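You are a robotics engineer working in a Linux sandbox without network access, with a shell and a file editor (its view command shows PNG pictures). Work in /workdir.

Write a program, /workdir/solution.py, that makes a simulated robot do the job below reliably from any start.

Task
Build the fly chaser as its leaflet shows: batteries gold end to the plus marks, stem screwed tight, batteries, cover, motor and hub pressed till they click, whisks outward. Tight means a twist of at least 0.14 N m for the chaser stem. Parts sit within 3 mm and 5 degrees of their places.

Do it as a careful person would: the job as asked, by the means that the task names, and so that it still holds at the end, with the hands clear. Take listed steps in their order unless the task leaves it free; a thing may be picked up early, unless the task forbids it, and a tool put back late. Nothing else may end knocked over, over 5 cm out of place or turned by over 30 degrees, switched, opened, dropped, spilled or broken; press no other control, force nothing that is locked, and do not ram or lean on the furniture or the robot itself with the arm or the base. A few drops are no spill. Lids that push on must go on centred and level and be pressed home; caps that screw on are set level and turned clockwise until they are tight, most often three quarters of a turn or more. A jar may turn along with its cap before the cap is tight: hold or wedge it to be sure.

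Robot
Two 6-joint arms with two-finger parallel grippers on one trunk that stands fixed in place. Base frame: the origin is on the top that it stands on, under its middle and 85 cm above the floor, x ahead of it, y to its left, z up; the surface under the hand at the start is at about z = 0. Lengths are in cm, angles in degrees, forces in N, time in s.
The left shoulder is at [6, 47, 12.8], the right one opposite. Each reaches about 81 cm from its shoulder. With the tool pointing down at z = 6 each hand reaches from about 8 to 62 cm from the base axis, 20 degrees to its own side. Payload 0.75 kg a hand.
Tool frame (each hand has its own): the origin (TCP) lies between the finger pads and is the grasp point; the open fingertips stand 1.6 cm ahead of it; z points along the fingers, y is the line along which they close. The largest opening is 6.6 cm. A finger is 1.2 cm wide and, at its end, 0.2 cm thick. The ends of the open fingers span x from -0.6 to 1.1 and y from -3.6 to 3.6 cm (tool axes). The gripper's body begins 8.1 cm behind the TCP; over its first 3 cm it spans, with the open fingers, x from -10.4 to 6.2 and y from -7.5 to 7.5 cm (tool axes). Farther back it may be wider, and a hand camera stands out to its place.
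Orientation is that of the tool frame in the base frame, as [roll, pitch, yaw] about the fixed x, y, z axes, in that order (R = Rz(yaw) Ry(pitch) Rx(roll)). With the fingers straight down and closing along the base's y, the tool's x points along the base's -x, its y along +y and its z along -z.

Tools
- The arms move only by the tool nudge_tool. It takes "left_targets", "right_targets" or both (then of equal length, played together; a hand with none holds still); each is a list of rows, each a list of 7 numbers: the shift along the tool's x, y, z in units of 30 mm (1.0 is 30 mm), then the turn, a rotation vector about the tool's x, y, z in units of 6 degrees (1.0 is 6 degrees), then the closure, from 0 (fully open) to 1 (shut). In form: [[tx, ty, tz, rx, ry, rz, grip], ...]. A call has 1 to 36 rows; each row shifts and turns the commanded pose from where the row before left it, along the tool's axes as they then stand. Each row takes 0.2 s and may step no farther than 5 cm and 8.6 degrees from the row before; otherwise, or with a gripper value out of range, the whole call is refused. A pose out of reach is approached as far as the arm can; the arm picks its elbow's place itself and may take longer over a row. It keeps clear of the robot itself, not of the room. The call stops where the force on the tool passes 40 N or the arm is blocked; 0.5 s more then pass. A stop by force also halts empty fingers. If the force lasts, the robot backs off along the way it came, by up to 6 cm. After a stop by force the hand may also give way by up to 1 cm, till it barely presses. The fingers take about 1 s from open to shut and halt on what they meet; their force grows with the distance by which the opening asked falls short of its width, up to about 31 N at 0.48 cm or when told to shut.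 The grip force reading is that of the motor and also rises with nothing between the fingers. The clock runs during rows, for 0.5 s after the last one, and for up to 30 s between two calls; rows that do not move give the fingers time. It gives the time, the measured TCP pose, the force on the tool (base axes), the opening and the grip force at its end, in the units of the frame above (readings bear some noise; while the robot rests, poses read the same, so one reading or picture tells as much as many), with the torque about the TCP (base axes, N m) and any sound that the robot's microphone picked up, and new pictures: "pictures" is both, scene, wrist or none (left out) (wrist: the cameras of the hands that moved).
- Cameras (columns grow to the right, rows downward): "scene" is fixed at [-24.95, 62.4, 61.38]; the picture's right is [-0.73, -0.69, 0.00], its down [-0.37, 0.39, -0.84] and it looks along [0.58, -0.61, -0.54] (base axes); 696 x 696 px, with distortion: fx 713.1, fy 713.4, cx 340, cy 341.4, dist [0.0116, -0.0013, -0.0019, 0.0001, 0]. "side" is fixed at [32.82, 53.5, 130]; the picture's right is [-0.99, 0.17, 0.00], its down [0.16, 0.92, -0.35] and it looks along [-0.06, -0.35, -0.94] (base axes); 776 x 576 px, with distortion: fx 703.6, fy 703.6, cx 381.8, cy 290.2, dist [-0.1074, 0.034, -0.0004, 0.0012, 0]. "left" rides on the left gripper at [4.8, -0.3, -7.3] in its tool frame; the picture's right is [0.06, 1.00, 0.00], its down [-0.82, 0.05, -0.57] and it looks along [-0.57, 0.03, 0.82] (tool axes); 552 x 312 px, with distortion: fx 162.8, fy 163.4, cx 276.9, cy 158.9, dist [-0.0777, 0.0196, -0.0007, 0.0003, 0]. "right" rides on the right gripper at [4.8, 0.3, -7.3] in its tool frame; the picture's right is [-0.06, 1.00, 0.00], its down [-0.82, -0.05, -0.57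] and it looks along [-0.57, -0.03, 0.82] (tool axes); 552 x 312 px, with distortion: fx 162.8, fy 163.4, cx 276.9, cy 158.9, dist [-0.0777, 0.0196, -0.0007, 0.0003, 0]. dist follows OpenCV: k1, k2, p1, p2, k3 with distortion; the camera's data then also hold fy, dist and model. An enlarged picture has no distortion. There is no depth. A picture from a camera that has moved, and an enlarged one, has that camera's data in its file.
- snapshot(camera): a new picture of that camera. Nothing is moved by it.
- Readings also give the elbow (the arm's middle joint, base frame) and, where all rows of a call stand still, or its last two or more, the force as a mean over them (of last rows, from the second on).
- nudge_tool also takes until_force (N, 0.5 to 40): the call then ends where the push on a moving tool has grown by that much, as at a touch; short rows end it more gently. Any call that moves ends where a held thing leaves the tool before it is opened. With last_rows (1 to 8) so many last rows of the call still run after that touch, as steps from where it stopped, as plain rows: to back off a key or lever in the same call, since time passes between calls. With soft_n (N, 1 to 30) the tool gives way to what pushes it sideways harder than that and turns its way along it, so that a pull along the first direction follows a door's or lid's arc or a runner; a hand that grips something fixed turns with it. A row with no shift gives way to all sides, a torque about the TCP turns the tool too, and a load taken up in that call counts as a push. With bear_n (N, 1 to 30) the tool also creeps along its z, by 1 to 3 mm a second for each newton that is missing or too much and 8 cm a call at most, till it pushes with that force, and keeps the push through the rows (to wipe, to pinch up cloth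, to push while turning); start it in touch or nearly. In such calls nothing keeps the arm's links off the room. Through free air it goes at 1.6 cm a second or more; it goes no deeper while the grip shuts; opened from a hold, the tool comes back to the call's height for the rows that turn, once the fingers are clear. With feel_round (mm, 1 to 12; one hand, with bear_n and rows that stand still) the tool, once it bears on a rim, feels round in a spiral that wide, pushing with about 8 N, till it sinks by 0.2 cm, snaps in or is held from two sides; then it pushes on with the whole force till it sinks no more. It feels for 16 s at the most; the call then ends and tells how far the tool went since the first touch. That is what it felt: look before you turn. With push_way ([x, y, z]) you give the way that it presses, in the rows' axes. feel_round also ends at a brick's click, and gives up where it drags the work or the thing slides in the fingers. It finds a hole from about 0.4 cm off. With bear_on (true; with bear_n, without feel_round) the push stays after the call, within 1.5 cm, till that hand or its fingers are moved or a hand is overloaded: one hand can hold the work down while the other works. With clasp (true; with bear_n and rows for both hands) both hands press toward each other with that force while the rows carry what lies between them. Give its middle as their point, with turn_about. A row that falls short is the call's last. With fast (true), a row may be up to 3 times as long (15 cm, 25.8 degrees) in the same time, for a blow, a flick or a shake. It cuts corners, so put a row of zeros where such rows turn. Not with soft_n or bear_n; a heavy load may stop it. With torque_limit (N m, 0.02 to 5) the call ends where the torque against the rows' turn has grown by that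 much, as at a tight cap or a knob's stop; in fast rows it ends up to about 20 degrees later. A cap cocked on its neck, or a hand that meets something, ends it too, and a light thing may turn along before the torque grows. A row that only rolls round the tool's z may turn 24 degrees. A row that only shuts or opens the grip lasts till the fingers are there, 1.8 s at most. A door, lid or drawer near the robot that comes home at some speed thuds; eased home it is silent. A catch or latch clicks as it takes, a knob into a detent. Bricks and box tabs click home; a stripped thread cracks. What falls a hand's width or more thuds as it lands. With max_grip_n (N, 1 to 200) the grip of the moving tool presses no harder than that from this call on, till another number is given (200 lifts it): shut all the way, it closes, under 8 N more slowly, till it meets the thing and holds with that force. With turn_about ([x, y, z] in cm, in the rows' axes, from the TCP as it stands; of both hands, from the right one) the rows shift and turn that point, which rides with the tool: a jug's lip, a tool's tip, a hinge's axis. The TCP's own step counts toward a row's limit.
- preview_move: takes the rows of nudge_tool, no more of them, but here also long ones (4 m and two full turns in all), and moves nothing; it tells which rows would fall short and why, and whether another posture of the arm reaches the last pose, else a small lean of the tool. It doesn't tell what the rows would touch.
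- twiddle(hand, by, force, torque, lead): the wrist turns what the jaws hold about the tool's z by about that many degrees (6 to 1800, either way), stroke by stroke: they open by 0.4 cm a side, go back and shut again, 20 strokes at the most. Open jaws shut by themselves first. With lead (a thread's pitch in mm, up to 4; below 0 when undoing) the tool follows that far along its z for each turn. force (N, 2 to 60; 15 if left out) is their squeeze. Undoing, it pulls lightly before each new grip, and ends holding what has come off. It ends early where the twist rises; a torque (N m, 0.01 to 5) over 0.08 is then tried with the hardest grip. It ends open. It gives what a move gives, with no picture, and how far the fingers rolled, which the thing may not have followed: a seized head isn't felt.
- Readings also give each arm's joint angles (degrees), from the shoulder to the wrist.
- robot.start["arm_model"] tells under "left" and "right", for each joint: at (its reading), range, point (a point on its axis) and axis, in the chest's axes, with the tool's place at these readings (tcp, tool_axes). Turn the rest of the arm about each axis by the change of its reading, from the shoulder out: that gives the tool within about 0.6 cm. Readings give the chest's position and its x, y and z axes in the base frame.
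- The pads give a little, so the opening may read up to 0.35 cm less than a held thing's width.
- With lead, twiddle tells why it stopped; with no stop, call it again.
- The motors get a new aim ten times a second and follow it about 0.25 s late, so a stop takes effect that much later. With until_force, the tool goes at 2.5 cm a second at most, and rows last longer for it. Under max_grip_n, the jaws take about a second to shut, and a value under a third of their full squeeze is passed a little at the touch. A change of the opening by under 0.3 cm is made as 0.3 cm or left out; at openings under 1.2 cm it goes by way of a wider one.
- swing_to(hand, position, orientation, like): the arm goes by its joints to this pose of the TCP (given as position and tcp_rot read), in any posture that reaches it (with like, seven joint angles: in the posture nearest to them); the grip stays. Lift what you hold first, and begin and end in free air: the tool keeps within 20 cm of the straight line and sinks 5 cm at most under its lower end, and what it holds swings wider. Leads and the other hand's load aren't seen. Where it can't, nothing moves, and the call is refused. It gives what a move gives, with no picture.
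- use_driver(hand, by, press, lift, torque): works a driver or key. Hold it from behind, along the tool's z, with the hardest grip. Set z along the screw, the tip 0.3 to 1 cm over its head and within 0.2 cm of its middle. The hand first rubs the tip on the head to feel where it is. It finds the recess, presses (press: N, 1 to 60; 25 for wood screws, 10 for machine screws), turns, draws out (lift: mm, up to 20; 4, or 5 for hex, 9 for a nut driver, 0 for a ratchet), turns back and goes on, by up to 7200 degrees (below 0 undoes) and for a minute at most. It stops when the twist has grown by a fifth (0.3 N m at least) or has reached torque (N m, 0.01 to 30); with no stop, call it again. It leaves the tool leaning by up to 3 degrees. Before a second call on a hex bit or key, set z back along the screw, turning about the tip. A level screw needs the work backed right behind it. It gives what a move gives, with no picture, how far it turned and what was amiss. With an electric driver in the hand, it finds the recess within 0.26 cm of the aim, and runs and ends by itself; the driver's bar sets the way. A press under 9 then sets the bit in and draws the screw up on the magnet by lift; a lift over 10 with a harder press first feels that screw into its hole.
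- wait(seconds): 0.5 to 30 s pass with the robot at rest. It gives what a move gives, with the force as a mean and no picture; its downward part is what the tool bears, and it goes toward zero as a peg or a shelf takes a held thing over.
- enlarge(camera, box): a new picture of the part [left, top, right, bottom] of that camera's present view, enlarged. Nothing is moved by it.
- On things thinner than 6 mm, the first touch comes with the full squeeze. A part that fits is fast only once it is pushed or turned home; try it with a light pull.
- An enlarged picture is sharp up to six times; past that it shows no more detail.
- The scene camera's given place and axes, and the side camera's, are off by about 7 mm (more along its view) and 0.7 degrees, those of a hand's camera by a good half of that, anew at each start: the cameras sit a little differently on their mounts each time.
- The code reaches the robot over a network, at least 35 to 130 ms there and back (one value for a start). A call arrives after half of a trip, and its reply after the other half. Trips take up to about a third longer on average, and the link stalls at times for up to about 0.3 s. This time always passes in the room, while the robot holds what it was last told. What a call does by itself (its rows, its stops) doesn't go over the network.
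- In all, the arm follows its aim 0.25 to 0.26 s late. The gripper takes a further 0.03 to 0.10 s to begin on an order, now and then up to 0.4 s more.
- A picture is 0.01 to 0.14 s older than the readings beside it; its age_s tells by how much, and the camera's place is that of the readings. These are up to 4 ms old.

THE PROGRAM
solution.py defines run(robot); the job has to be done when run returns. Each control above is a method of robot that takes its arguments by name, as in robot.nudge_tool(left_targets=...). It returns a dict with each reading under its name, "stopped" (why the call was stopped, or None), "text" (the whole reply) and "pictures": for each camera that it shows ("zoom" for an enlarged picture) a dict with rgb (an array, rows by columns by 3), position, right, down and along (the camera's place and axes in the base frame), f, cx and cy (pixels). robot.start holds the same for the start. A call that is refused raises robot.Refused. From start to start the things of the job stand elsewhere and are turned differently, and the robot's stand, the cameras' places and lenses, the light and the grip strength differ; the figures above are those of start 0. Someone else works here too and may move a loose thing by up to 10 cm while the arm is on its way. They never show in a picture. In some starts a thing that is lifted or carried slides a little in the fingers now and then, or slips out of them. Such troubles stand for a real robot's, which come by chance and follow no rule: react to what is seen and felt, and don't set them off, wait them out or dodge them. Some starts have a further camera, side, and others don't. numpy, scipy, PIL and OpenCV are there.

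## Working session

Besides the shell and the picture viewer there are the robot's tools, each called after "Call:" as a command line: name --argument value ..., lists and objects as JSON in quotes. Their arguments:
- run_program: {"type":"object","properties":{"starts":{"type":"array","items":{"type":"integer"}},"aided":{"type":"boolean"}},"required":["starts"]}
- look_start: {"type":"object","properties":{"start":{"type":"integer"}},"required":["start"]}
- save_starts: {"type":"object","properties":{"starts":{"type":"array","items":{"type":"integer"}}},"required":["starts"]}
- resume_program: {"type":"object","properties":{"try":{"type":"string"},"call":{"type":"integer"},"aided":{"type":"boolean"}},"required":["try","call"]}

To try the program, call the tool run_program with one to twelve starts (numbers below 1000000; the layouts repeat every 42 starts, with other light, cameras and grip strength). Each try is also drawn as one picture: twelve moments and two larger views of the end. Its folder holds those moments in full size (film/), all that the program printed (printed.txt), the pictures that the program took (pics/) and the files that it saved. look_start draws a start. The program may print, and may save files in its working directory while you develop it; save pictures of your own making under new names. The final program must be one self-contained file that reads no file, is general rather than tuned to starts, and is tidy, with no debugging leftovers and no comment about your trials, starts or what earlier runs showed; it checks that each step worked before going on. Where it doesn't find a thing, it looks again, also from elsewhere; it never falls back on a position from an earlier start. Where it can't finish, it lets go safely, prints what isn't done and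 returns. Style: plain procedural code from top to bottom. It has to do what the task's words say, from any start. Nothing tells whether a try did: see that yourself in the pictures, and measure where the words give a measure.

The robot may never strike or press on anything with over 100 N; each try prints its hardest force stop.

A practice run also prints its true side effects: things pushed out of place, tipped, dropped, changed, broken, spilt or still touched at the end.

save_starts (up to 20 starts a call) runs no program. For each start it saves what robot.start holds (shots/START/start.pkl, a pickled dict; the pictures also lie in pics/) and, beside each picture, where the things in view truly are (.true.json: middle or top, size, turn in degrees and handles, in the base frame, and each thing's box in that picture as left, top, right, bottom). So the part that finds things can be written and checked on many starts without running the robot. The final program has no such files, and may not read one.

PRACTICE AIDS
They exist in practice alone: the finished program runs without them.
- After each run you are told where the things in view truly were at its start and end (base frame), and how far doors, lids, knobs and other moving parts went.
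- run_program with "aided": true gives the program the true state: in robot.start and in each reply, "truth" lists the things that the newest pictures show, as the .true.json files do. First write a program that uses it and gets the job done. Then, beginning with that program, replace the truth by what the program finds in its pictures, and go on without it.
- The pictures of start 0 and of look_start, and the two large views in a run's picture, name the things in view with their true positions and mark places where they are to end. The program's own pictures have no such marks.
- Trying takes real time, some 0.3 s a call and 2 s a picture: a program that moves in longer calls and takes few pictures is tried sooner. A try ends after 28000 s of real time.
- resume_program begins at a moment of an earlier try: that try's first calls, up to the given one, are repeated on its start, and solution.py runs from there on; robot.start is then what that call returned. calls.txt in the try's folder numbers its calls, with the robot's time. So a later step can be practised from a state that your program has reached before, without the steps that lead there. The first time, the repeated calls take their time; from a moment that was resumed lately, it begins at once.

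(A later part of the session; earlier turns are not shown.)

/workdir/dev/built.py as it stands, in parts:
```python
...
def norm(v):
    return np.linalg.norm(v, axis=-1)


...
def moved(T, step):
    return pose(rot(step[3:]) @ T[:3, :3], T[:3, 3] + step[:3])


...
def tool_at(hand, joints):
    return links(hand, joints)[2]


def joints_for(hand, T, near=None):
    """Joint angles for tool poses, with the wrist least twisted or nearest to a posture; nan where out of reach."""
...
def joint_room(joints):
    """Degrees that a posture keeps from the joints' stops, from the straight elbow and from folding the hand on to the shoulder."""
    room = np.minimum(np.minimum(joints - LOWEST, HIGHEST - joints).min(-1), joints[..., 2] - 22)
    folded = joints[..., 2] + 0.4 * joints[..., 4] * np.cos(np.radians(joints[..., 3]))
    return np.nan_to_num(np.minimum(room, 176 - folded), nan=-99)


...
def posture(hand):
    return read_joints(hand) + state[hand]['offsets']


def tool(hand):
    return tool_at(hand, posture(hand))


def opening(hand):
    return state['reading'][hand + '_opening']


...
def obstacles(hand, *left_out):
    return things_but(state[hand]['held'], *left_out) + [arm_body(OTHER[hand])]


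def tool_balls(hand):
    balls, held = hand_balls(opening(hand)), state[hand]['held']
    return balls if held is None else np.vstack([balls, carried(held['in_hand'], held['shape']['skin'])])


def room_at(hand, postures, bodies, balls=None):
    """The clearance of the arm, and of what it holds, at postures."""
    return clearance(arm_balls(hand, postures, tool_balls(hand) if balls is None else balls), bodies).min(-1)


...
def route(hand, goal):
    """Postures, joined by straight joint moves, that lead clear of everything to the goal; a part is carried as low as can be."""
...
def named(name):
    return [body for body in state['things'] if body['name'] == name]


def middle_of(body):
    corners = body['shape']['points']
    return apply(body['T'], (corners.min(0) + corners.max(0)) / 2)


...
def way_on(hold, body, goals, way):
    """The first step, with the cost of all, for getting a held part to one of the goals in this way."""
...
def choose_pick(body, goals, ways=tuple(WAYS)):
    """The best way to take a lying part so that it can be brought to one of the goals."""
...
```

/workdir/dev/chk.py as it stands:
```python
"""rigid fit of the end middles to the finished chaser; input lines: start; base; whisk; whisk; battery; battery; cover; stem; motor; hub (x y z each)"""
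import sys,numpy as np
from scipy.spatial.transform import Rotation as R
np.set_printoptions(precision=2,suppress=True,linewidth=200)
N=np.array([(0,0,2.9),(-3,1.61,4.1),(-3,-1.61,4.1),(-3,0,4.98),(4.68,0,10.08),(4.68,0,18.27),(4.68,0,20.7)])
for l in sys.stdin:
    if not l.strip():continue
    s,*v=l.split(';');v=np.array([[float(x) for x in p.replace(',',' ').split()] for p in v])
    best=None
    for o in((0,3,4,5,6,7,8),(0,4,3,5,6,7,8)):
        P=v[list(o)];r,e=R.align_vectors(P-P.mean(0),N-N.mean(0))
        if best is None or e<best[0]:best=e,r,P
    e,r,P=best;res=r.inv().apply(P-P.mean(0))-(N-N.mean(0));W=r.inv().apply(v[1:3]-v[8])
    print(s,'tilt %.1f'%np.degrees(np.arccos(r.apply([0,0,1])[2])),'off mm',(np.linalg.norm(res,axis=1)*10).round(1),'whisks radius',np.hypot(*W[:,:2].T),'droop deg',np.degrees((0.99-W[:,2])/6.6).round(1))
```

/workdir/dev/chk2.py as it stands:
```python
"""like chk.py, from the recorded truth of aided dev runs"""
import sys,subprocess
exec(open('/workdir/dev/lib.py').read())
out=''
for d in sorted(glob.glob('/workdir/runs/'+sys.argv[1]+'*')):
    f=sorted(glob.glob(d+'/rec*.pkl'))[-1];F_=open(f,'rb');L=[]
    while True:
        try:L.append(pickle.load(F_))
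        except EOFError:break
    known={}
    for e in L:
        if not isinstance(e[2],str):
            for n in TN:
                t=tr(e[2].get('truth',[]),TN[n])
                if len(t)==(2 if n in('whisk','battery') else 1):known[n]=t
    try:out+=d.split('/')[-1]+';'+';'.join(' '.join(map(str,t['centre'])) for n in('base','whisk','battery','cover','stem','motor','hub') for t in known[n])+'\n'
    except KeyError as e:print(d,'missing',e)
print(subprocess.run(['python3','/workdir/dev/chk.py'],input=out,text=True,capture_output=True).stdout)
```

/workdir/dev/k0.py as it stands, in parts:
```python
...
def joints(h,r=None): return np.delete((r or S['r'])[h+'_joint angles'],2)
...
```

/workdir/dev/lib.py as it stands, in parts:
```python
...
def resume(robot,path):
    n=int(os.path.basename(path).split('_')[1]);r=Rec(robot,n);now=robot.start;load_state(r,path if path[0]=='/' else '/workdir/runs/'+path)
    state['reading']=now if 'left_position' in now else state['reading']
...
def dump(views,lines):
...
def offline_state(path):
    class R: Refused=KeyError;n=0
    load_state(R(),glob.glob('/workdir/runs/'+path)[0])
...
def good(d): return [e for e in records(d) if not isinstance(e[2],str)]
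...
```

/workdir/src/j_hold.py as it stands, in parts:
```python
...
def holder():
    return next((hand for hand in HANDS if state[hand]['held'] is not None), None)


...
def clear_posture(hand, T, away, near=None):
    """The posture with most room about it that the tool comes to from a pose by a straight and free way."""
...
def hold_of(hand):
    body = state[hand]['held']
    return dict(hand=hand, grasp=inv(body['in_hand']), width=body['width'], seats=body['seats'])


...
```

Call:
run_program --starts '[5463,5507,5554,5597,5640,5683,5729,5778]' --aided true

```text
start 5463: the program ran to its end; ended at 1871 s after 1579 calls; force stops 1, the hardest at 41 N; side effects: none; picture: runs/072_start5463/film.png
truly, at the start (base frame, cm): fly chaser base middle [27.1, 12.8, 2.9], turned 12.0 degrees; pink fly whisk middle [32.2, 27.3, 2.4], turned -90.0 degrees; pink fly whisk middle [40.5, 18.4, 1.2], turned -99.0 degrees; chaser battery middle [27.8, 25.9, 1.5], turned 95.0 degrees; chaser battery middle [22.0, 37.6, 1.4], turned -78.0 degrees; battery cover middle [27.4, -9.4, 2.8], turned -113.0 degrees; chaser stem middle [37.7, -9.0, 7.5], turned 90.0 degrees; motor head middle [42.0, -4.1, 2.4], turned -111.0 degrees; red rotor hub middle [34.4, -24.0, 1.6], turned 27.0 degrees; market dial scale pan middle [56.8, 29.0, 20.3], slid to 0.0 (shut 0.0, open 1.6); small parts board middle [32.2, 6.0, 1.6], turned -90.0 degrees; label printer print button middle [51.0, 44.5, 7.8], slid to -0.0 (shut 0.0, open 0.2); market dial scale middle [56.5, 29.0, 8.5], turned -102.0 degrees; fly chaser leaflet middle [56.8, -4.6, 13.3], turned -90.0 degrees; label printer roll cover middle [58.3, 47.0, 10.4], turned to -0.0 degrees (shut 0.0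, open 100.0); cookie can lid middle [26.5, 43.5, 0.2], turned 90.0 degrees
truly, at the end (base frame, cm): fly chaser base middle [27.2, 13.3, 2.9], turned 15.0 degrees; pink fly whisk middle [28.9, 6.2, 21.4], turned -109.0 degrees; pink fly whisk middle [34.4, 22.7, 21.5], turned 71.0 degrees; chaser battery middle [24.7, 10.9, 4.1], turned 16.0 degrees; chaser battery middle [23.9, 14.0, 4.1], turned 14.0 degrees; battery cover middle [24.3, 12.5, 5.0], turned -165.0 degrees; chaser stem middle [31.6, 14.5, 10.1], turned 91.0 degrees; motor head middle [31.6, 14.5, 18.3], turned -123.0 degrees; red rotor hub middle [31.6, 14.4, 20.7], turned 71.0 degrees; cookie can lid middle [26.5, 43.5, 0.2], turned 90.0 degrees; order card middle [28.0, -32.0, 0.0], turned -90.0 degrees; empty cookie can middle [27.0, 54.0, 5.0], turned 90.0 degrees; wafer rolls bag middle [31.9, -48.9, 1.3]; cookie can lid middle [27.0, 65.0, 10.2], turned 90.0 degrees; market dial scale pan middle [56.8, 29.0, 20.3], slid to 0.0 (shut 0.0, open 1.6); label printer print button middle [51.0, 44.5, 7.8], slid to -0.0 (shut 0.0, open 0.2)
truly, parts that move: market dial scale pan slides from 0 (shut) to 16 (open) mm: 0 at the start, 0 to 0 on the way, 0 at the end; label printer print button slides from 0 (shut) to 2 (open) mm: -0 at the start, -0 to -0 on the way, -0 at the end; label printer roll cover turns from 0 (shut) to 100 (open) degrees: -0 at the start, -0 to -0 on the way, -0 at the end; impulse bag sealer press arm turns from -24 (shut) to 0 (open) degrees: -24 at the start, -24 to -24 on the way, -24 at the end; impulse bag sealer film dial turns from 0 (shut) to 90 (open) degrees: 0 at the start, 0 to 0 on the way, 0 at the end
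hub: the hub is not where it was seen
hub: the hub is not where it should be
whisk: no free way for the left arm
whisk: no free way for the left arm
whisk: no free way for the left arm
whisk: no free way for the left arm
whisk: the whisk has slid in the fingers
whisk: the whisk has slid in the fingers
whisk: the whisk has slid in the fingers

start 5507: the program ran to its end; ended at 1060 s after 984 calls; force stops 0; side effects: none; picture: runs/072_start5507/film.png
truly, at the start (base frame, cm): fly chaser base middle [30.4, 18.5, 2.9], turned -132.0 degrees; pink fly whisk middle [32.2, 37.3, 2.4], turned -90.0 degrees; pink fly whisk middle [38.7, 37.3, 2.4], turned -90.0 degrees; chaser battery middle [47.4, 46.1, 0.7], turned -73.0 degrees; chaser battery middle [21.5, 34.2, 1.5], turned -157.0 degrees; battery cover middle [25.6, -2.7, 2.8], turned 2.0 degrees; chaser stem middle [37.7, 1.0, 7.5], turned 90.0 degrees; motor head middle [38.8, -5.0, 2.4], turned 166.0 degrees; red rotor hub middle [23.2, -13.7, 1.6], turned 149.0 degrees; impulse bag sealer film dial middle [49.9, -49.5, 5.6], turned to 0.0 degrees (shut 0.0, open 90.0); wafer rolls bag middle [31.9, -38.9, 1.3]; impulse bag sealer press arm middle [55.0, -31.4, 13.2], turned to -24.0 degrees (shut -24.0, open 0.0); impulse bag sealer middle [50.0, -35.0, 4.3], turned -90.0 degrees; ribbon reel middle [47.0, -65.0, 1.1], turned 90.0 degrees; order card middle [28.0, -22.0, 0.0], turned -90.0 degrees; impulse bag sealer cord middle [65.6, -60.5, 2.1]
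truly, at the end (base frame, cm): fly chaser base middle [29.8, 18.6, 2.9], turned -136.0 degrees; pink fly whisk middle [30.6, 7.7, 21.4], turned -61.0 degrees; pink fly whisk middle [22.2, 22.9, 21.4], turned 119.0 degrees; chaser battery middle [33.1, 19.6, 4.1], turned -134.0 degrees; chaser battery middle [30.8, 21.8, 4.1], turned -135.0 degrees; battery cover middle [32.0, 20.7, 5.0], turned -136.0 degrees; chaser stem middle [26.5, 15.4, 10.1], turned 94.0 degrees; motor head middle [26.5, 15.4, 18.3], turned -103.0 degrees; red rotor hub middle [26.4, 15.3, 20.7], turned 119.0 degrees; wafer rolls bag middle [31.9, -38.9, 1.3]; cookie can lid middle [26.5, 53.5, 0.2], turned 90.0 degrees; order card middle [28.0, -22.0, 0.0], turned -90.0 degrees; impulse bag sealer press arm middle [55.0, -31.4, 13.2], turned to -24.0 degrees (shut -24.0, open 0.0); market dial scale pan middle [59.0, 37.0, 20.3], slid to 0.0 (shut 0.0, open 1.6); empty cookie can middle [27.0, 64.0, 5.0], turned 90.0 degrees; small parts board middle [32.2, 16.1, 1.6], turned -90.0 degrees
truly, parts that move: impulse bag sealer film dial turns from 0 (shut) to 90 (open) degrees: 0 at the start, 0 to 0 on the way, 0 at the end; impulse bag sealer press arm turns from -24 (shut) to 0 (open) degrees: -24 at the start, -24 to -24 on the way, -24 at the end; market dial scale pan slides from 0 (shut) to 16 (open) mm: 0 at the start, 0 to 0 on the way, 0 at the end; label printer print button slides from 0 (shut) to 2 (open) mm: -0 at the start, -0 to -0 on the way, -0 at the end; label printer roll cover turns from 0 (shut) to 100 (open) degrees: -0 at the start, -0 to -0 on the way, -0 at the end; can seamer lifting lever turns from 0 (shut) to 50 (open) degrees: 0 at the start, 0 to 0 on the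 way, 0 at the end

start 5554: the program ran to its end; ended at 1159 s after 1015 calls; force stops 0; side effects: none; picture: runs/072_start5554/film.png
truly, at the start (base frame, cm): fly chaser base middle [28.2, 4.3, 2.9], turned -71.0 degrees; pink fly whisk middle [42.4, 23.7, 1.2], turned -105.0 degrees; pink fly whisk middle [30.1, 26.6, 2.4], turned -76.0 degrees; chaser battery middle [22.0, 34.4, 1.5], turned -77.0 degrees; chaser battery middle [12.0, 33.5, 0.7], turned -86.0 degrees; battery cover middle [15.1, -11.5, 2.7], turned 56.0 degrees; chaser stem middle [32.7, -9.0, 7.5], turned 90.0 degrees; motor head middle [35.3, -18.0, 2.4], turned -136.0 degrees; red rotor hub middle [18.7, -24.6, 1.6], turned -47.0 degrees; small parts board middle [27.2, 6.0, 1.6], turned -90.0 degrees; market dial scale pan middle [58.4, 29.7, 20.3], slid to -0.0 (shut 0.0, open 1.6); fly chaser leaflet middle [53.5, -2.4, 13.3], turned -89.0 degrees; market dial scale middle [58.0, 29.7, 8.5], turned -95.0 degrees; label printer roll cover middle [53.3, 47.0, 10.4], turned to -0.0 degrees (shut 0.0, open 100.0); cookie can lid middle [21.5, 43.5, 0.2], turned 90.0 degrees; label printer middle [48.2, 47.0, 5.1], turned -90.0 degrees
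truly, at the end (base frame, cm): fly chaser base middle [28.0, 4.4, 2.9], turned -72.0 degrees; pink fly whisk middle [30.7, 8.5, 21.4], turned 82.0 degrees; pink fly whisk middle [28.1, -8.6, 21.4], turned -98.0 degrees; chaser battery middle [25.6, 6.7, 4.1], turned -72.0 degrees; chaser battery middle [28.6, 7.7, 4.1], turned -73.0 degrees; battery cover middle [27.1, 7.2, 5.0], turned -72.0 degrees; chaser stem middle [29.4, 0.0, 10.1], turned 168.0 degrees; motor head middle [29.4, 0.0, 18.3], turned -114.0 degrees; red rotor hub middle [29.4, 0.0, 20.7], turned 82.0 degrees; impulse bag sealer press arm middle [50.0, -41.4, 13.2], turned to -24.0 degrees (shut -24.0, open 0.0); order card middle [23.0, -32.0, 0.0], turned -90.0 degrees; cookie can lid middle [21.5, 43.5, 0.2], turned 90.0 degrees; wafer rolls bag middle [27.0, -48.9, 1.3]; empty cookie can middle [22.0, 54.0, 5.0], turned 90.0 degrees; cookie can lid middle [22.0, 65.0, 10.2], turned 90.0 degrees; label printer roll cover middle [53.3, 47.0, 10.4], turned to -0.0 degrees (shut 0.0, open 100.0)
truly, parts that move: market dial scale pan slides from 0 (shut) to 16 (open) mm: -0 at the start, -0 to -0 on the way, -0 at the end; label printer roll cover turns from 0 (shut) to 100 (open) degrees: -0 at the start, -0 to -0 on the way, -0 at the end; label printer print button slides from 0 (shut) to 2 (open) mm: -0 at the start, -0 to -0 on the way, -0 at the end; impulse bag sealer press arm turns from -24 (shut) to 0 (open) degrees: -24 at the start, -24 to -24 on the way, -24 at the end; impulse bag sealer film dial turns from 0 (shut) to 90 (open) degrees: 0 at the start, 0 to 0 on the way, 0 at the end

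start 5597: the program ran to its end; ended at 1000 s after 973 calls; force stops 0; side effects: none; picture: runs/072_start5597/film.png
truly, at the start (base frame, cm): fly chaser base middle [24.3, 5.7, 2.9], turned 57.0 degrees; pink fly whisk middle [32.2, 27.4, 2.4], turned -90.0 degrees; pink fly whisk middle [41.7, 26.9, 2.0], turned -150.0 degrees; chaser battery middle [22.2, 35.2, 1.5], turned -114.0 degrees; chaser battery middle [19.1, 24.9, 0.7], turned -86.0 degrees; battery cover middle [29.5, -9.7, 2.8], turned 146.0 degrees; chaser stem middle [37.7, -9.0, 7.5], turned 90.0 degrees; motor head middle [46.4, -25.6, 1.7], turned -43.0 degrees; red rotor hub middle [29.9, -21.4, 1.6], turned -69.0 degrees; market dial scale pan middle [59.9, 27.7, 20.3], slid to 0.0 (shut 0.0, open 1.6); market dial scale middle [59.5, 27.7, 8.5], turned -92.0 degrees; small parts board middle [32.2, 6.0, 1.6], turned -90.0 degrees; fly chaser leaflet middle [58.4, -5.2, 13.3], turned -89.0 degrees; label printer roll cover middle [58.3, 47.0, 10.4], turned to -0.0 degrees (shut 0.0, open 100.0); cookie can lid middle [26.5, 43.5, 0.2], turned 90.0 degrees; label printer middle [53.2, 47.0, 5.1], turned -90.0 degrees
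truly, at the end (base frame, cm): fly chaser base middle [24.2, 5.8, 2.9], turned 58.0 degrees; pink fly whisk middle [23.8, 1.5, 21.4], turned -109.0 degrees; pink fly whisk middle [29.5, 17.9, 21.4], turned 71.0 degrees; chaser battery middle [21.3, 4.2, 4.1], turned 58.0 degrees; chaser battery middle [24.0, 2.4, 4.1], turned 58.0 degrees; battery cover middle [22.6, 3.3, 5.0], turned 58.0 degrees; chaser stem middle [26.7, 9.7, 10.1], turned -150.0 degrees; motor head middle [26.7, 9.7, 18.3], turned 79.0 degrees; red rotor hub middle [26.7, 9.7, 20.7], turned 71.0 degrees; cookie can lid middle [26.5, 43.5, 0.2], turned 90.0 degrees; order card middle [28.0, -32.0, 0.0], turned -90.0 degrees; empty cookie can middle [27.0, 54.0, 5.0], turned 90.0 degrees; wafer rolls bag middle [32.0, -48.9, 1.3]; cookie can lid middle [27.0, 65.0, 10.2], turned 90.0 degrees; impulse bag sealer press arm middle [55.0, -41.4, 13.2], turned to -24.0 degrees (shut -24.0, open 0.0); cashew cookie middle [27.0, 65.0, 4.3], turned 90.0 degrees
truly, parts that move: market dial scale pan slides from 0 (shut) to 16 (open) mm: 0 at the start, 0 to 0 on the way, 0 at the end; label printer roll cover turns from 0 (shut) to 100 (open) degrees: -0 at the start, -0 to -0 on the way, -0 at the end; label printer print button slides from 0 (shut) to 2 (open) mm: -0 at the start, -0 to -0 on the way, -0 at the end; impulse bag sealer press arm turns from -24 (shut) to 0 (open) degrees: -24 at the start, -24 to -24 on the way, -24 at the end; impulse bag sealer film dial turns from 0 (shut) to 90 (open) degrees: 0 at the start, 0 to 0 on the way, 0 at the end
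battery: the battery is not where it was seen
battery: the battery is not where it should be

start 5640: the program ran to its end; ended at 1162 s after 1075 calls; force stops 0; side effects: none; picture: runs/072_start5640/film.png
truly, at the start (base frame, cm): fly chaser base middle [35.2, -4.1, 2.9], turned -173.0 degrees; pink fly whisk middle [35.8, 17.4, 2.0], turned -154.0 degrees; pink fly whisk middle [41.1, 30.7, 1.2], turned 175.0 degrees; chaser battery middle [32.8, 8.7, 1.5], turned 169.0 degrees; chaser battery middle [14.8, 16.9, 0.7], turned -61.0 degrees; battery cover middle [20.4, -18.3, 2.7], turned 24.0 degrees; chaser stem middle [37.7, -19.0, 7.5], turned 90.0 degrees; motor head middle [46.6, -26.7, 1.6], turned 13.0 degrees; red rotor hub middle [31.7, -30.0, 1.6], turned -110.0 degrees; small parts board middle [32.2, -4.0, 1.6], turned -90.0 degrees; market dial scale pan middle [61.6, 17.8, 20.3], slid to 0.0 (shut 0.0, open 1.6); fly chaser leaflet middle [58.0, -14.5, 13.3], turned -90.0 degrees; market dial scale middle [61.3, 17.8, 8.5], turned -89.0 degrees; label printer print button middle [51.0, 34.5, 7.8], slid to -0.0 (shut 0.0, open 0.2); cookie can lid middle [26.5, 33.5, 0.2], turned 90.0 degrees; order card middle [28.0, -42.0, 0.0], turned -90.0 degrees
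truly, at the end (base frame, cm): fly chaser base middle [35.1, -4.3, 2.9], turned -172.0 degrees; pink fly whisk middle [31.9, -13.5, 21.4], turned -81.0 degrees; pink fly whisk middle [29.2, 3.6, 21.5], turned 99.0 degrees; chaser battery middle [37.9, -2.3, 4.1], turned -172.0 degrees; chaser battery middle [38.3, -5.5, 4.1], turned -172.0 degrees; battery cover middle [38.1, -3.9, 5.0], turned 7.0 degrees; chaser stem middle [30.6, -4.9, 10.1], turned 50.0 degrees; motor head middle [30.5, -5.0, 18.3], turned 149.0 degrees; red rotor hub middle [30.5, -5.0, 20.7], turned 99.0 degrees; cookie can lid middle [27.0, 55.0, 10.2], turned 90.0 degrees; empty cookie can middle [27.0, 44.0, 5.0], turned 90.0 degrees; cookie can lid middle [26.5, 33.5, 0.2], turned 90.0 degrees; order card middle [28.0, -42.0, 0.0], turned -90.0 degrees; cashew cookie middle [27.0, 55.0, 4.3], turned 90.0 degrees; full cookie can middle [27.0, 55.0, 5.0], turned 90.0 degrees; cashew cookie middle [27.0, 55.0, 3.4], turned 90.0 degrees
truly, parts that move: market dial scale pan slides from 0 (shut) to 16 (open) mm: 0 at the start, 0 to 0 on the way, 0 at the end; label printer print button slides from 0 (shut) to 2 (open) mm: -0 at the start, -0 to -0 on the way, -0 at the end; can seamer lifting lever turns from 0 (shut) to 50 (open) degrees: 0 at the start, 0 to 0 on the way, 0 at the end; label printer roll cover turns from 0 (shut) to 100 (open) degrees: -0 at the start, -0 to -0 on the way, -0 at the end; impulse bag sealer press arm turns from -24 (shut) to 0 (open) degrees: -24 at the start, -24 to -24 on the way, -24 at the end

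start 5683: the program ran to its end; ended at 1120 s after 1075 calls; force stops 0; side effects: none; picture: runs/072_start5683/film.png
truly, at the start (base frame, cm): fly chaser base middle [31.3, 5.7, 2.9], turned 44.0 degrees; pink fly whisk middle [32.5, 22.9, 2.4], turned -54.0 degrees; pink fly whisk middle [44.4, 27.4, 0.8], turned -63.0 degrees; chaser battery middle [21.6, 30.1, 1.5], turned 128.0 degrees; chaser battery middle [23.9, 38.7, 1.2], turned -57.0 degrees; battery cover middle [23.1, -8.9, 2.8], turned 28.0 degrees; chaser stem middle [37.7, -9.0, 7.5], turned 90.0 degrees; motor head middle [46.4, -22.7, 1.9], turned -51.0 degrees; red rotor hub middle [32.2, -11.6, 1.6], turned -120.0 degrees; small parts board middle [32.2, 6.0, 1.6], turned -90.0 degrees; market dial scale pan middle [61.2, 28.4, 20.3], slid to 0.0 (shut 0.0, open 1.6); cookie can lid middle [26.6, 43.6, 0.2], turned 90.0 degrees; label printer print button middle [51.0, 44.5, 7.8], slid to -0.0 (shut 0.0, open 0.2); market dial scale middle [60.9, 28.4, 8.5], turned -93.0 degrees; fly chaser leaflet middle [58.0, -4.5, 13.3], turned -90.0 degrees; empty cookie can middle [27.0, 54.0, 5.0], turned 90.0 degrees
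truly, at the end (base frame, cm): fly chaser base middle [31.1, 6.1, 2.9], turned 46.0 degrees; pink fly whisk middle [32.5, 1.0, 21.4], turned -102.0 degrees; pink fly whisk middle [36.1, 17.9, 21.4], turned 78.0 degrees; chaser battery middle [30.2, 2.8, 4.1], turned 47.0 degrees; chaser battery middle [27.9, 5.0, 4.1], turned 46.0 degrees; battery cover middle [29.1, 3.9, 5.0], turned -133.0 degrees; chaser stem middle [34.3, 9.5, 10.1], turned 76.0 degrees; motor head middle [34.3, 9.5, 18.3], turned 30.0 degrees; red rotor hub middle [34.3, 9.5, 20.7], turned -102.0 degrees; cookie can lid middle [26.6, 43.6, 0.2], turned 90.0 degrees; order card middle [28.0, -32.0, 0.0], turned -90.0 degrees; empty cookie can middle [27.0, 54.0, 5.0], turned 90.0 degrees; wafer rolls bag middle [31.9, -48.9, 1.3]; cookie can lid middle [27.0, 65.0, 10.2], turned 90.0 degrees; label printer print button middle [51.0, 44.5, 7.8], slid to -0.0 (shut 0.0, open 0.2); impulse bag sealer press arm middle [55.0, -41.4, 13.2], turned to -24.0 degrees (shut -24.0, open 0.0)
truly, parts that move: market dial scale pan slides from 0 (shut) to 16 (open) mm: 0 at the start, 0 to 0 on the way, 0 at the end; label printer print button slides from 0 (shut) to 2 (open) mm: -0 at the start, -0 to -0 on the way, -0 at the end; impulse bag sealer press arm turns from -24 (shut) to 0 (open) degrees: -24 at the start, -24 to -24 on the way, -24 at the end; label printer roll cover turns from 0 (shut) to 100 (open) degrees: -0 at the start, -0 to -0 on the way, -0 at the end; impulse bag sealer film dial turns from 0 (shut) to 90 (open) degrees: 0 at the start, 0 to 0 on the way, 0 at the end
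motor: the motor slipped out of the fingers

start 5729: the program ran to its end; ended at 1029 s after 1003 calls; force stops 0; side effects: none; picture: runs/072_start5729/film.png
truly, at the start (base frame, cm): fly chaser base middle [30.5, 13.5, 2.9], turned 125.0 degrees; pink fly whisk middle [27.0, 44.5, 1.0], turned 107.0 degrees; pink fly whisk middle [38.7, 32.4, 2.4], turned -90.0 degrees; chaser battery middle [42.7, 25.0, 1.5], turned 72.0 degrees; chaser battery middle [13.9, 27.4, 0.7], turned -54.0 degrees; battery cover middle [21.4, -5.1, 2.8], turned 50.0 degrees; chaser stem middle [37.7, -4.0, 7.5], turned 90.0 degrees; motor head middle [44.9, -13.8, 2.2], turned -78.0 degrees; red rotor hub middle [28.5, -16.9, 1.6], turned 86.0 degrees; small parts board middle [32.2, 11.0, 1.6], turned -90.0 degrees; market dial scale pan middle [57.4, 33.7, 20.3], slid to 0.0 (shut 0.0, open 1.6); market dial scale middle [57.1, 33.7, 8.5], turned -103.0 degrees; fly chaser leaflet middle [58.0, 0.5, 13.3], turned -90.0 degrees; cookie can lid middle [26.5, 48.5, 0.2], turned 90.0 degrees; order card middle [28.0, -27.0, 0.0], turned -90.0 degrees; empty cookie can middle [27.0, 59.0, 5.0], turned 90.0 degrees
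truly, at the end (base frame, cm): fly chaser base middle [30.4, 13.6, 2.9], turned 125.0 degrees; pink fly whisk middle [23.5, 24.9, 21.4], turned 119.0 degrees; pink fly whisk middle [32.1, 9.8, 21.4], turned -61.0 degrees; chaser battery middle [33.5, 12.0, 4.1], turned 125.0 degrees; chaser battery middle [30.8, 10.2, 4.1], turned 125.0 degrees; battery cover middle [32.1, 11.1, 5.0], turned 125.0 degrees; chaser stem middle [27.8, 17.3, 10.1], turned 82.0 degrees; motor head middle [27.8, 17.3, 18.3], turned -109.0 degrees; red rotor hub middle [27.8, 17.3, 20.7], turned 119.0 degrees; wafer rolls bag middle [32.0, -43.9, 1.3]; cookie can lid middle [26.5, 48.5, 0.2], turned 90.0 degrees; order card middle [28.0, -27.0, 0.0], turned -90.0 degrees; empty cookie can middle [27.0, 59.0, 5.0], turned 90.0 degrees; market dial scale pan middle [57.4, 33.7, 20.3], slid to 0.0 (shut 0.0, open 1.6); impulse bag sealer press arm middle [55.0, -36.4, 13.2], turned to -24.0 degrees (shut -24.0, open 0.0); cookie can lid middle [27.0, 70.0, 10.2], turned 90.0 degrees
truly, parts that move: market dial scale pan slides from 0 (shut) to 16 (open) mm: 0 at the start, 0 to 0 on the way, 0 at the end; label printer print button slides from 0 (shut) to 2 (open) mm: -0 at the start, -0 to -0 on the way, -0 at the end; impulse bag sealer press arm turns from -24 (shut) to 0 (open) degrees: -24 at the start, -24 to -24 on the way, -24 at the end; impulse bag sealer film dial turns from 0 (shut) to 90 (open) degrees: 0 at the start, 0 to 0 on the way, 0 at the end; label printer roll cover turns from 0 (shut) to 100 (open) degrees: -0 at the start, -0 to -0 on the way, -0 at the end
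battery: the battery is not where it was seen
battery: the battery is not where it should be

start 5778: the program ran to its end; ended at 1048 s after 959 calls; force stops 0; side effects: none; picture: runs/072_start5778/film.png
truly, at the start (base frame, cm): fly chaser base middle [29.9, 9.8, 2.9], turned 100.0 degrees; pink fly whisk middle [32.2, 27.4, 2.4], turned -90.0 degrees; pink fly whisk middle [38.7, 27.4, 2.4], turned -90.0 degrees; chaser battery middle [33.9, 43.6, 0.7], turned -172.0 degrees; chaser battery middle [21.0, 29.9, 1.5], turned -62.0 degrees; battery cover middle [30.0, -12.3, 2.8], turned -161.0 degrees; chaser stem middle [37.7, -9.0, 7.5], turned 90.0 degrees; motor head middle [40.5, -23.8, 2.5], turned 127.0 degrees; red rotor hub middle [32.8, -24.4, 1.6], turned -137.0 degrees; market dial scale pan middle [55.2, 28.7, 20.3], slid to 0.0 (shut 0.0, open 1.6); market dial scale middle [54.9, 28.7, 8.5], turned -82.0 degrees; small parts board middle [32.2, 6.0, 1.6], turned -90.0 degrees; fly chaser leaflet middle [58.0, -4.5, 13.3], turned -90.0 degrees; label printer print button middle [51.0, 44.5, 7.8], slid to -0.0 (shut 0.0, open 0.2); order card middle [28.0, -32.0, 0.0], turned -90.0 degrees; cookie can lid middle [26.5, 43.5, 0.2], turned 90.0 degrees
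truly, at the end (base frame, cm): fly chaser base middle [29.7, 10.0, 2.9], turned 100.0 degrees; pink fly whisk middle [27.9, 5.9, 21.4], turned -97.0 degrees; pink fly whisk middle [30.1, 23.1, 21.4], turned 83.0 degrees; chaser battery middle [28.7, 6.8, 4.1], turned 100.0 degrees; chaser battery middle [31.8, 7.3, 4.1], turned 100.0 degrees; battery cover middle [30.2, 7.0, 5.0], turned -79.0 degrees; chaser stem middle [28.9, 14.5, 10.1], turned 35.0 degrees; motor head middle [28.9, 14.5, 18.3], turned -108.0 degrees; red rotor hub middle [29.0, 14.5, 20.7], turned 83.0 degrees; cookie can lid middle [26.5, 43.5, 0.2], turned 90.0 degrees; order card middle [28.0, -32.0, 0.0], turned -90.0 degrees; empty cookie can middle [27.0, 54.0, 5.0], turned 90.0 degrees; wafer rolls bag middle [32.0, -48.9, 1.3]; cookie can lid middle [27.0, 65.0, 10.2], turned 90.0 degrees; market dial scale pan middle [55.2, 28.7, 20.3], slid to 0.0 (shut 0.0, open 1.6); impulse bag sealer press arm middle [55.0, -41.4, 13.2], turned to -24.0 degrees (shut -24.0, open 0.0)
truly, parts that move: market dial scale pan slides from 0 (shut) to 16 (open) mm: 0 at the start, 0 to 0 on the way, 0 at the end; label printer print button slides from 0 (shut) to 2 (open) mm: -0 at the start, -0 to -0 on the way, -0 at the end; impulse bag sealer press arm turns from -24 (shut) to 0 (open) degrees: -24 at the start, -24 to -24 on the way, -24 at the end; impulse bag sealer film dial turns from 0 (shut) to 90 (open) degrees: 0 at the start, 0 to 0 on the way, 0 at the end; label printer roll cover turns from 0 (shut) to 100 (open) degrees: -0 at the start, -0 to -0 on the way, -0 at the end
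```

```bash
cd /workdir; python3 dev/chk2.py 072; sed -n '/HOME hub/,$p' runs/072_start5463/log.txt | grep 'plan\|carry\|TROUBLE\|HOME\|held\|meet\|lay\|stopped' | cut -c1-170
```

```text
072_start5463 tilt 0.4 off mm [0.2 0.5 0.4 0.5 0.5 0.4 0.6] whisks radius [8.63 8.77] droop deg [2.  2.2]
072_start5507 tilt 0.1 off mm [0.3 0.4 0.7 0.4 0.6 0.6 0.8] whisks radius [8.68 8.68] droop deg [2.7 2.3]
072_start5554 tilt 0.3 off mm [0.3 0.3 0.6 0.5 0.6 0.1 0.3] whisks radius [8.6 8.7] droop deg [2.2 2.9]
072_start5597 tilt 0.3 off mm [0.4 0.7 0.3 0.3 0.5 0.1 0.3] whisks radius [8.69 8.67] droop deg [2.2 2.8]
072_start5640 tilt 0.4 off mm [0.4 0.2 0.2 0.2 1.  0.3 0.3] whisks radius [8.61 8.7 ] droop deg [2.  2.2]
072_start5683 tilt 0.1 off mm [0.2 0.2 0.4 0.4 0.1 0.2 0.1] whisks radius [8.69 8.59] droop deg [2.4 2.6]
072_start5729 tilt 0.4 off mm [0.4 0.3 0.4 0.5 0.7 0.1 0.4] whisks radius [8.74 8.64] droop deg [3.1 2. ]
072_start5778 tilt 0.4 off mm [0.2 0.8 0.2 0.5 0.5 0.4 0.6] whisks radius [8.67 8.67] droop deg [2.2 2.9]

975 HOME hub [([31.6, 14.5, 20.7], 72.0, 1)]
983 plan left direct 35.27 [0.48 0.   2.13] [ 0.06  0.35 -0.93] 1.4 0.8 
984 TROUBLE no free way for the left arm
1002 plan left relay 42.33 [3.2  0.   1.88] [-0.01  0.17 -0.99] 1.6 1.8 
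1003 TROUBLE no free way for the left arm
1022 plan left relay 55.78 [4.7  0.   1.88] [ 0.02  0.15 -0.99] 1.6 1.8 
1043 held 0.86 [-0.03  0.06 -0.04 -0.64  0.1   0.7 ]
1043 carry left relay 25.65
1043 lay [28.86  3.99  2.23] [ 0.   -0.09  1.  ]
1043 TROUBLE no free way for the left arm
1054 lay [35.87  6.22  2.23] [-0.04 -0.08  1.  ]
1062 held 0.83 [-0.01  0.01  0.02 -0.56 -0.1  -0.02]
1082 plan left direct 3.94 [0.2  0.   1.78] [ 0.  0. -1.] 1.4 1.8 
1103 held 0.82 [-0.   -0.01 -0.16  0.2  -0.33 -0.11]
1103 carry left direct 4.07
1108 held 0.86 [-0.03  0.01  0.05  0.16 -0.16  0.05]
1111 cmp 0.72 0.66 held [-0.1  -0.    0.17 -0.    1.8  -0.11] on [-0.11  0.13 -0.03  0.06 -0.31  0.01]
1121 cmp 0.72 0.74 held [ 0.1   0.   -0.16 -0.11 -1.52  0.11] on [-0.   -0.   -0.04  0.12 -0.19 -0.08]
1125 cmp 0.78 0.74 held [ 0.04 -0.02 -0.04  0.08  0.27 -0.3 ] on [ 0.01  0.01  0.02  0.05  0.06 -0.01]
1137 cmp 0.8 0.69 held [-0.02  0.01  0.    0.27 -0.51  0.22] on [-0.01 -0.03  0.01 -0.42  0.17 -0.13]
1154 HOME whisk [([28.8, 6.3, 21.4], -108.0, 3), ([32.0, 0.6, 1.2], -119.0, 9)]
1165 plan right relay 48.9 [0.02 0.   1.91] [-0.01  0.41 -0.91] 1.4 1.8 lean
1187 held 0.91 [ 0.18  0.01 -0.14 -1.14  3.43 -0.11]
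1187 carry right relay 33.23
1187 lay [39.33  2.38  2.23] [-0.05 -0.07  1.  ]
1191 held 0.92 [-0.02  0.02  0.03 -1.3   0.08  0.5 ]
1211 plan left direct 11.15 [-0.64  0.    1.81] [-0.15 -0.22 -0.96] 1.4 1.8 
1236 held 0.86 [ 0.01  0.04  0.07 -1.93 -0.21 -0.93]
1236 carry left relay 26.05
1236 lay [23.49 21.93  2.23] [0.07 0.06 1.  ]
1236 TROUBLE no free way for the left arm
1249 held 0.89 [-0.   -0.01 -0.01  0.2  -0.26  0.13]
1249 carry left two handovers 31.91
1249 meet 31.91 [3.3  0.88 1.  ] [ 0. -1.  0.]
1260 held 0.93 [-0.1  -0.02  0.3   1.19  3.63  0.2 ]
1267 held 0.65 [-0.2  -0.3  -0.37  0.09 -2.71 -0.1 ]
1291 held 0.81 [-0.79 -0.02  3.78 -0.36 26.77  0.22]
1291 carry right handover 16.62
1291 meet 16.62 [0.2  0.   1.78] [ 0.  0. -1.]
1296 held 0.93 [ -0.88   0.04  -1.67  -0.59 -13.31   0.17]
1305 held 0.81 [  1.8   -0.14  -1.9    0.89 -14.69  -0.34]
1305 TROUBLE the whisk has slid in the fingers
1318 held 0.93 [ 0.3   0.12 -0.31 -1.03  5.17  0.37]
1318 carry right handover 20.21
1318 meet 20.21 [-0.2   0.    1.78] [ 0.  0. -1.]
1324 held 0.89 [ 1.63  0.02 -0.1  -0.51  1.49 -0.05]
1324 TROUBLE the whisk has slid in the fingers
1334 lay [ 36.8  -11.62   2.39] [0.7  0.72 0.  ]
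1340 held 0.85 [ 0.61 -0.02  0.74  0.84 -1.97 -0.14]
1360 plan right handover 19.67 [3.51 1.01 1.  ] [ 0.1  -0.1  -0.99] 0.18 1.8 
1380 held 0.89 [  1.43   0.    -1.29  -0.88 -10.77   0.19]
1380 carry right handover 31.78
1380 meet 31.78 [-0.41  0.    2.27] [ 0.41  0.   -0.91]
1386 held 0.88 [ 1.56  0.    0.14 -0.49 11.17  0.15]
1386 TROUBLE the whisk has slid in the fingers
1397 held 0.83 [ 0.56  0.02  0.84 -0.42  9.05 -0.06]
1397 carry right relay inf
1397 lay [29.45 -9.86  2.39] [-0.97 -0.23  0.  ]
1404 held 0.74 [ -0.35  -0.03  -1.3    0.86 -19.37   0.  ]
1426 plan right handover 20.42 [3.97 1.23 1.  ] [-0.03  0.14 -0.99] 0.18 1.8 
1448 held 0.51 [ 0.13 -0.03  0.02 -1.01  9.18 -0.65]
1459 held 0.64 [-0.1   0.05  0.29 -0.97 -2.61 -0.47]
1462 carry right handover 14.93
1462 meet 14.93 [0.2  0.   1.78] [ 0.  0. -1.]
1466 held 0.8 [ 0.13 -0.07 -0.05 -0.3   1.36 -0.26]
1475 held 0.83 [ 0.08  0.04 -0.26  3.2   0.13  0.29]
1497 held 0.85 [ 0.18 -0.03 -0.13  1.58  0.55 -0.78]
1497 carry left direct 4.77
1503 held 0.87 [ 0.04  0.01  0.1  -1.34  2.59  0.64]
1506 cmp 0.9 0.82 held [-0.1   0.01  0.19  0.17  3.07  0.11] on [-0.1  -0.13  0.14 -0.4   0.74 -0.31]
1512 cmp 0.68 0.8 held [ 0.06 -0.   -0.12 -0.93 -1.64 -0.2 ] on [ 0.01  0.04 -0.11 -0.02  0.6  -0.02]
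1516 cmp 0.72 0.8 held [ 0.02  0.01 -0.04 -0.24 -0.41  0.11] on [-0.   -0.02  0.03 -0.06 -0.06 -0.04]
1530 cmp 0.77 0.75 held [ 0.08 -0.   -0.13  0.3  -0.75  0.27] on [ 0.05 -0.07  0.09  0.06  0.28  0.68]
1534 held 0.86 [-0.1  -0.01  0.15  0.37 -0.36 -0.2 ]
1545 cmp 0.66 0.76 held [ 0.06 -0.01 -0.06  0.04  1.08 -0.08] on [ 0.    0.03 -0.07  0.2   0.32 -0.65]
1557 cmp 0.75 0.7 held [ 0.02 -0.02 -0.07  0.74 -0.71 -0.  ] on [ 0.02  0.02  0.04  0.27 -0.08 -0.11]
1574 HOME whisk [([28.9, 6.2, 21.4], -109.0, 3), ([34.4, 22.7, 21.5], 71.0, 3)]
```

```bash
cd /workdir; ls runs/072_start5463 | grep ck_ | tail -22 | tr '\n' ' '; cat > dev/t2.py <<'E'
exec(open('/workdir/dev/lib.py').read())
def case(d,ck,n,kind,seat,seed):
    L=good('/workdir/runs/'+d);offline_state(d+f'/ck_{ck}*');state['reading']=dict(L[n][2]);state['random']=np.random.default_rng(seed)
    hub=named('hub')[0];goal=[hub['T']@JOINTS['whisk']['seats'][seat]]
    if kind=='pick':
        w=max([b for b in named('whisk') if not b.get('fixed')],key=lambda b:middle_of(b)[0])
        plan=choose_pick(w,goal);h=plan['hand'];T=w['T']@plan['reach'];state['reading'][h+'_opening']=plan['open']
        return h,clear_posture(h,T,-T[:3,2])
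    h=holder();b=state[h]['held'];place=way_on(hold_of(h),b,goal,'relay')['place']
    return h,clear_posture(h,place@inv(b['in_hand']),Z)
out=[]
for a in [('068_start4707','1042',1054,'pick',1),('072_start5463','0975',984,'pick',0),('072_start5463','1039',1039,'lay',0),('072_start5463','1232',1232,'lay',1)]:
  for seed in(0,1):
    try:h,g=case(*a,seed)
    except Exception as e:print(a,repr(e));continue
    out.append((pickle.dumps({k:v for k,v in state.items() if k!='robot'}),h,g))
    print(a,room_at(h,np.array([posture(h),g]),obstacles(h)),tool(h)[:3,3],tool_at(h,g)[:3,3])
pickle.dump(out,open('/tmp/routes.pkl','wb'))
E
python3 dev/t2.py
```

```text
ck_0710_motor.pkl ck_0717_motor_home.pkl ck_0833_hub.pkl ck_0851_hub.pkl ck_0880_hub.pkl ck_0927_hub.pkl ck_0968_hub.pkl ck_0975_hub_home.pkl ck_1040_whisk.pkl ck_1100_whisk.pkl ck_1144_whisk.pkl ck_1154_whisk_home.pkl ck_1184_whisk.pkl ck_1203_whisk.pkl ck_1233_whisk.pkl ck_1288_whisk.pkl ck_1377_whisk.pkl ck_1418_whisk.pkl ck_1445_whisk.pkl ck_1494_whisk.pkl ck_1563_whisk.pkl ck_1574_whisk_home.pkl ('068_start4707', '1042', 1054, 'pick', 1) [4.   1.54] [27.38 22.77 13.45] [41.19 21.25  7.51]
('068_start4707', '1042', 1054, 'pick', 1) [4.   1.54] [27.38 22.77 13.45] [41.19 21.25  7.51]
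('072_start5463', '0975', 984, 'pick', 0) [4.   1.83] [31.1  23.87 15.71] [41.4  22.67  7.78]
('072_start5463', '0975', 984, 'pick', 0) [4.   2.58] [31.1  23.87 15.71] [42.85 18.23 12.25]
('072_start5463', '1039', 1039, 'lay', 0) IndexError('list index out of range')
('072_start5463', '1039', 1039, 'lay', 0) IndexError('list index out of range')
('072_start5463', '1232', 1232, 'lay', 1) IndexError('list index out of range')
('072_start5463', '1232', 1232, 'lay', 1) IndexError('list index out of range')
```

```bash
cd /workdir; sed -i "s/'1039',1039/'1040',1043/; s/'1232',1232/'1233',1236/" dev/t2.py; python3 dev/t2.py | tail -4; cat > dev/t3.py <<'E'
exec(open('/workdir/dev/lib.py').read())
class R: Refused=KeyError;n=0
if len(sys.argv)>1:exec(open(sys.argv[1]).read())
for S,h,g in pickle.load(open('/tmp/routes.pkl','rb')):
    res=[]
    for seed in range(5):
        state.clear();state.update(pickle.loads(S),robot=R());state['random']=np.random.default_rng(seed);t0=time.time()
        try:
            p=route(h,g);W=np.vstack([np.linspace(a,b,30) for a,b in zip(p,p[1:])]);res.append(f"{len(p)}n/{room_at(h,W,obstacles(h)).min():.1f}/{time.time()-t0:.0f}s")
        except Trouble as e:res.append(f'none/{time.time()-t0:.0f}s')
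    print(room_at(h,np.array([posture(h),g]),obstacles(h)),res)
E
python3 dev/t3.py
```

```text
('072_start5463', '1040', 1043, 'lay', 0) KeyError('left_opening')
('072_start5463', '1040', 1043, 'lay', 0) KeyError('left_opening')
('072_start5463', '1233', 1236, 'lay', 1) KeyError('left_opening')
('072_start5463', '1233', 1236, 'lay', 1) KeyError('left_opening')
[4.   1.54] ['none/9s', 'none/9s', 'none/9s', 'none/10s', 'none/10s']
[4.   1.54] ['none/11s', 'none/11s', 'none/11s', 'none/12s', 'none/11s']
[4.   1.83] ['none/10s', 'none/10s', 'none/10s', 'none/10s', 'none/10s']
[4.   2.58] ['4n/2.5/1s', '4n/2.6/1s', '4n/2.5/2s', '4n/2.6/1s', '4n/2.5/1s']
```

```bash
cd /workdir; sed -i "s/state\['reading'\]=dict(L\[n\]\[2\]);/state['reading']=dict(L[n][2] if kind=='pick' else state['reading']);/" dev/t2.py; python3 dev/t2.py | tail -4; cat > /tmp/w1.py <<'E'
def wriggle(hand, joints, bodies, balls):
    nodes, parents, random = joints[None], np.zeros(1, int), state['random']
    rooms = room_at(hand, nodes, bodies, balls)
    least = min(rooms[0] - 0.3, 1.3)
    for it in range(60):
        if rooms.max() > 3.5:
            break
        far = norm(tool_at(hand, nodes)[:, :3, 3] - tool_at(hand, joints)[:3, 3])
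        picks = np.argsort(-(rooms + 0.15 * far + random.uniform(0, 2, len(nodes))))[:30].repeat(5)
        T = np.array([moved(T, step) for T, step in zip(tool_at(hand, nodes[picks]), random.normal(0, (1,1,1,3,3,6), (len(picks), 6)))])
        steps = joints_for(hand, T, nodes[picks])
        keep = (joint_room(steps) > 3) & (abs(steps - nodes[picks]).max(1) < 20)
        picks, steps = picks[keep], steps[keep]
        room = np.minimum(room_at(hand, steps, bodies, balls), room_at(hand, (steps + nodes[picks]) / 2, bodies, balls))
        keep = room > least
        nodes, parents, rooms = np.vstack([nodes, steps[keep]]), np.r_[parents, picks[keep]], np.r_[rooms, room[keep]]
    chain = [rooms.argmax()]
    while chain[-1]:
        chain.append(parents[chain[-1]])
    print('   ',it,len(nodes),rooms[chain].round(1),tool_at(hand,nodes[chain[0]])[:3,3])
    return nodes[chain]
_route=route
def route(hand,goal):
    bodies, balls = obstacles(hand), tool_balls(hand)
    c=wriggle(hand,goal,bodies,balls);s=wriggle(hand,posture(hand),bodies,balls)
    return c if len(c)>len(s) else s
E
python3 dev/t3.py /tmp/w1.py 2>&1 | grep -v '^    0 1 ' | cut -c1-170 | awk 'NR%6==1||NR%6==2||/none|n\//'
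```

```text
('072_start5463', '1040', 1043, 'lay', 0) [1.57 4.  ] [41.07 19.97  8.03] [29.93 -0.46  8.6 ]
('072_start5463', '1040', 1043, 'lay', 0) [1.57 4.  ] [41.07 19.97  8.03] [31.75  0.92  8.6 ]
('072_start5463', '1233', 1236, 'lay', 1) [3.1  2.32] [39.87  2.15  8.83] [25.45 -3.33  9.01]
('072_start5463', '1233', 1236, 'lay', 1) [3.1  2.52] [39.87  2.15  8.83] [29.11 -9.27  9.01]
    38 2649 [3.9 3.1 2.7 2.3 2.5 3.  2.4 1.9 2.  2.1 1.8 1.6 2.  2.  1.7 1.9 1.7 2.  1.6 1.8 1.6 1.5] [33.46 31.64  6.75]
    46 3064 [3.8 3.1 2.8 2.5 2.2 2.4 2.2 2.1 2.  2.  2.2 2.4 2.  2.1 2.1 2.2 1.6 2.4 2.1 1.9 1.8 1.7 1.5] [32.53 36.14  8.6 ]
[4.   1.54] ['22n/1.5/4s', '23n/1.5/4s', '18n/1.5/4s', '18n/1.3/3s', '18n/1.3/3s']
    38 2649 [3.9 3.1 2.7 2.3 2.5 3.  2.4 1.9 2.  2.1 1.8 1.6 2.  2.  1.7 1.9 1.7 2.  1.6 1.8 1.6 1.5] [33.46 31.64  6.75]
    46 3064 [3.8 3.1 2.8 2.5 2.2 2.4 2.2 2.1 2.  2.  2.2 2.4 2.  2.1 2.1 2.2 1.6 2.4 2.1 1.9 1.8 1.7 1.5] [32.53 36.14  8.6 ]
[4.   1.54] ['22n/1.5/4s', '23n/1.5/4s', '18n/1.5/4s', '18n/1.3/3s', '18n/1.3/3s']
    16 1123 [3.5 3.  3.1 2.8 2.3 2.1 2.2 2.  1.7 2.2 1.8] [45.71 14.71 13.01]
    13 861 [3.5 2.8 2.9 2.5 2.3 1.9 2.  1.6 2.  1.8 1.5 1.8] [42.85 14.58 14.43]
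[4.   1.83] ['11n/1.7/1s', '12n/1.5/1s', '11n/1.5/1s', '14n/1.4/1s', '12n/1.3/1s']
    4 175 [3.5 2.9 3.3 2.5 2.6] [43.59 16.26 14.73]
    6 378 [3.7 3.2 2.5 2.7 2.  1.9 2.6] [45.46 16.46 15.85]
[4.   2.58] ['5n/2.5/0s', '7n/1.9/0s', '7n/1.6/0s', '6n/2.3/0s', '5n/2.6/0s']
    13 771 [3.6 3.1 2.8 3.  2.7 2.  1.3 1.9 1.4 2.1 1.6] [45.18 13.04  9.24]
    14 1076 [3.6 3.4 3.2 3.  2.6 2.2 2.  1.6 1.8 1.9 1.6 1.6] [44.56 12.97  9.48]
[1.57 4.  ] ['11n/1.3/1s', '12n/1.6/2s', '11n/1.6/1s', '8n/1.5/1s', '14n/1.4/2s']
    13 771 [3.6 3.1 2.8 3.  2.7 2.  1.3 1.9 1.4 2.1 1.6] [45.18 13.04  9.24]
    14 1076 [3.6 3.4 3.2 3.  2.6 2.2 2.  1.6 1.8 1.9 1.6 1.6] [44.56 12.97  9.48]
[1.57 4.  ] ['11n/1.3/2s', '12n/1.6/2s', '11n/1.6/1s', '8n/1.5/1s', '14n/1.4/2s']
    3 108 [3.6 3.5 2.9 2.3] [23.93 -3.92  7.87]
    3 171 [3.7 3.4 2.9 3.1] [40.68  2.75  9.95]
    2 14 [3.8 2.7 2.3] [22.74 -4.73  8.01]
    2 33 [3.8 3.1 3.1] [42.04  3.5  11.12]
[3.1  2.32] ['4n/2.9/0s', '4n/3.1/0s', '5n/1.5/0s', '3n/3.1/0s', '5n/2.6/0s']
    2 33 [3.7 3.3 3.1] [41.18  3.33  7.79]
    3 114 [3.7 3.3 2.4 2.5] [ 25.55 -11.7    8.8 ]
    2 33 [3.8 3.1 3.1] [42.04  3.5  11.12]
    4 202 [3.6 3.2 2.9 2.5 2.5] [ 25.52 -10.56   7.71]
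[3.1  2.52] ['5n/2.0/0s', '4n/2.6/0s', '4n/2.5/0s', '3n/3.1/0s', '5n/2.5/0s']
```

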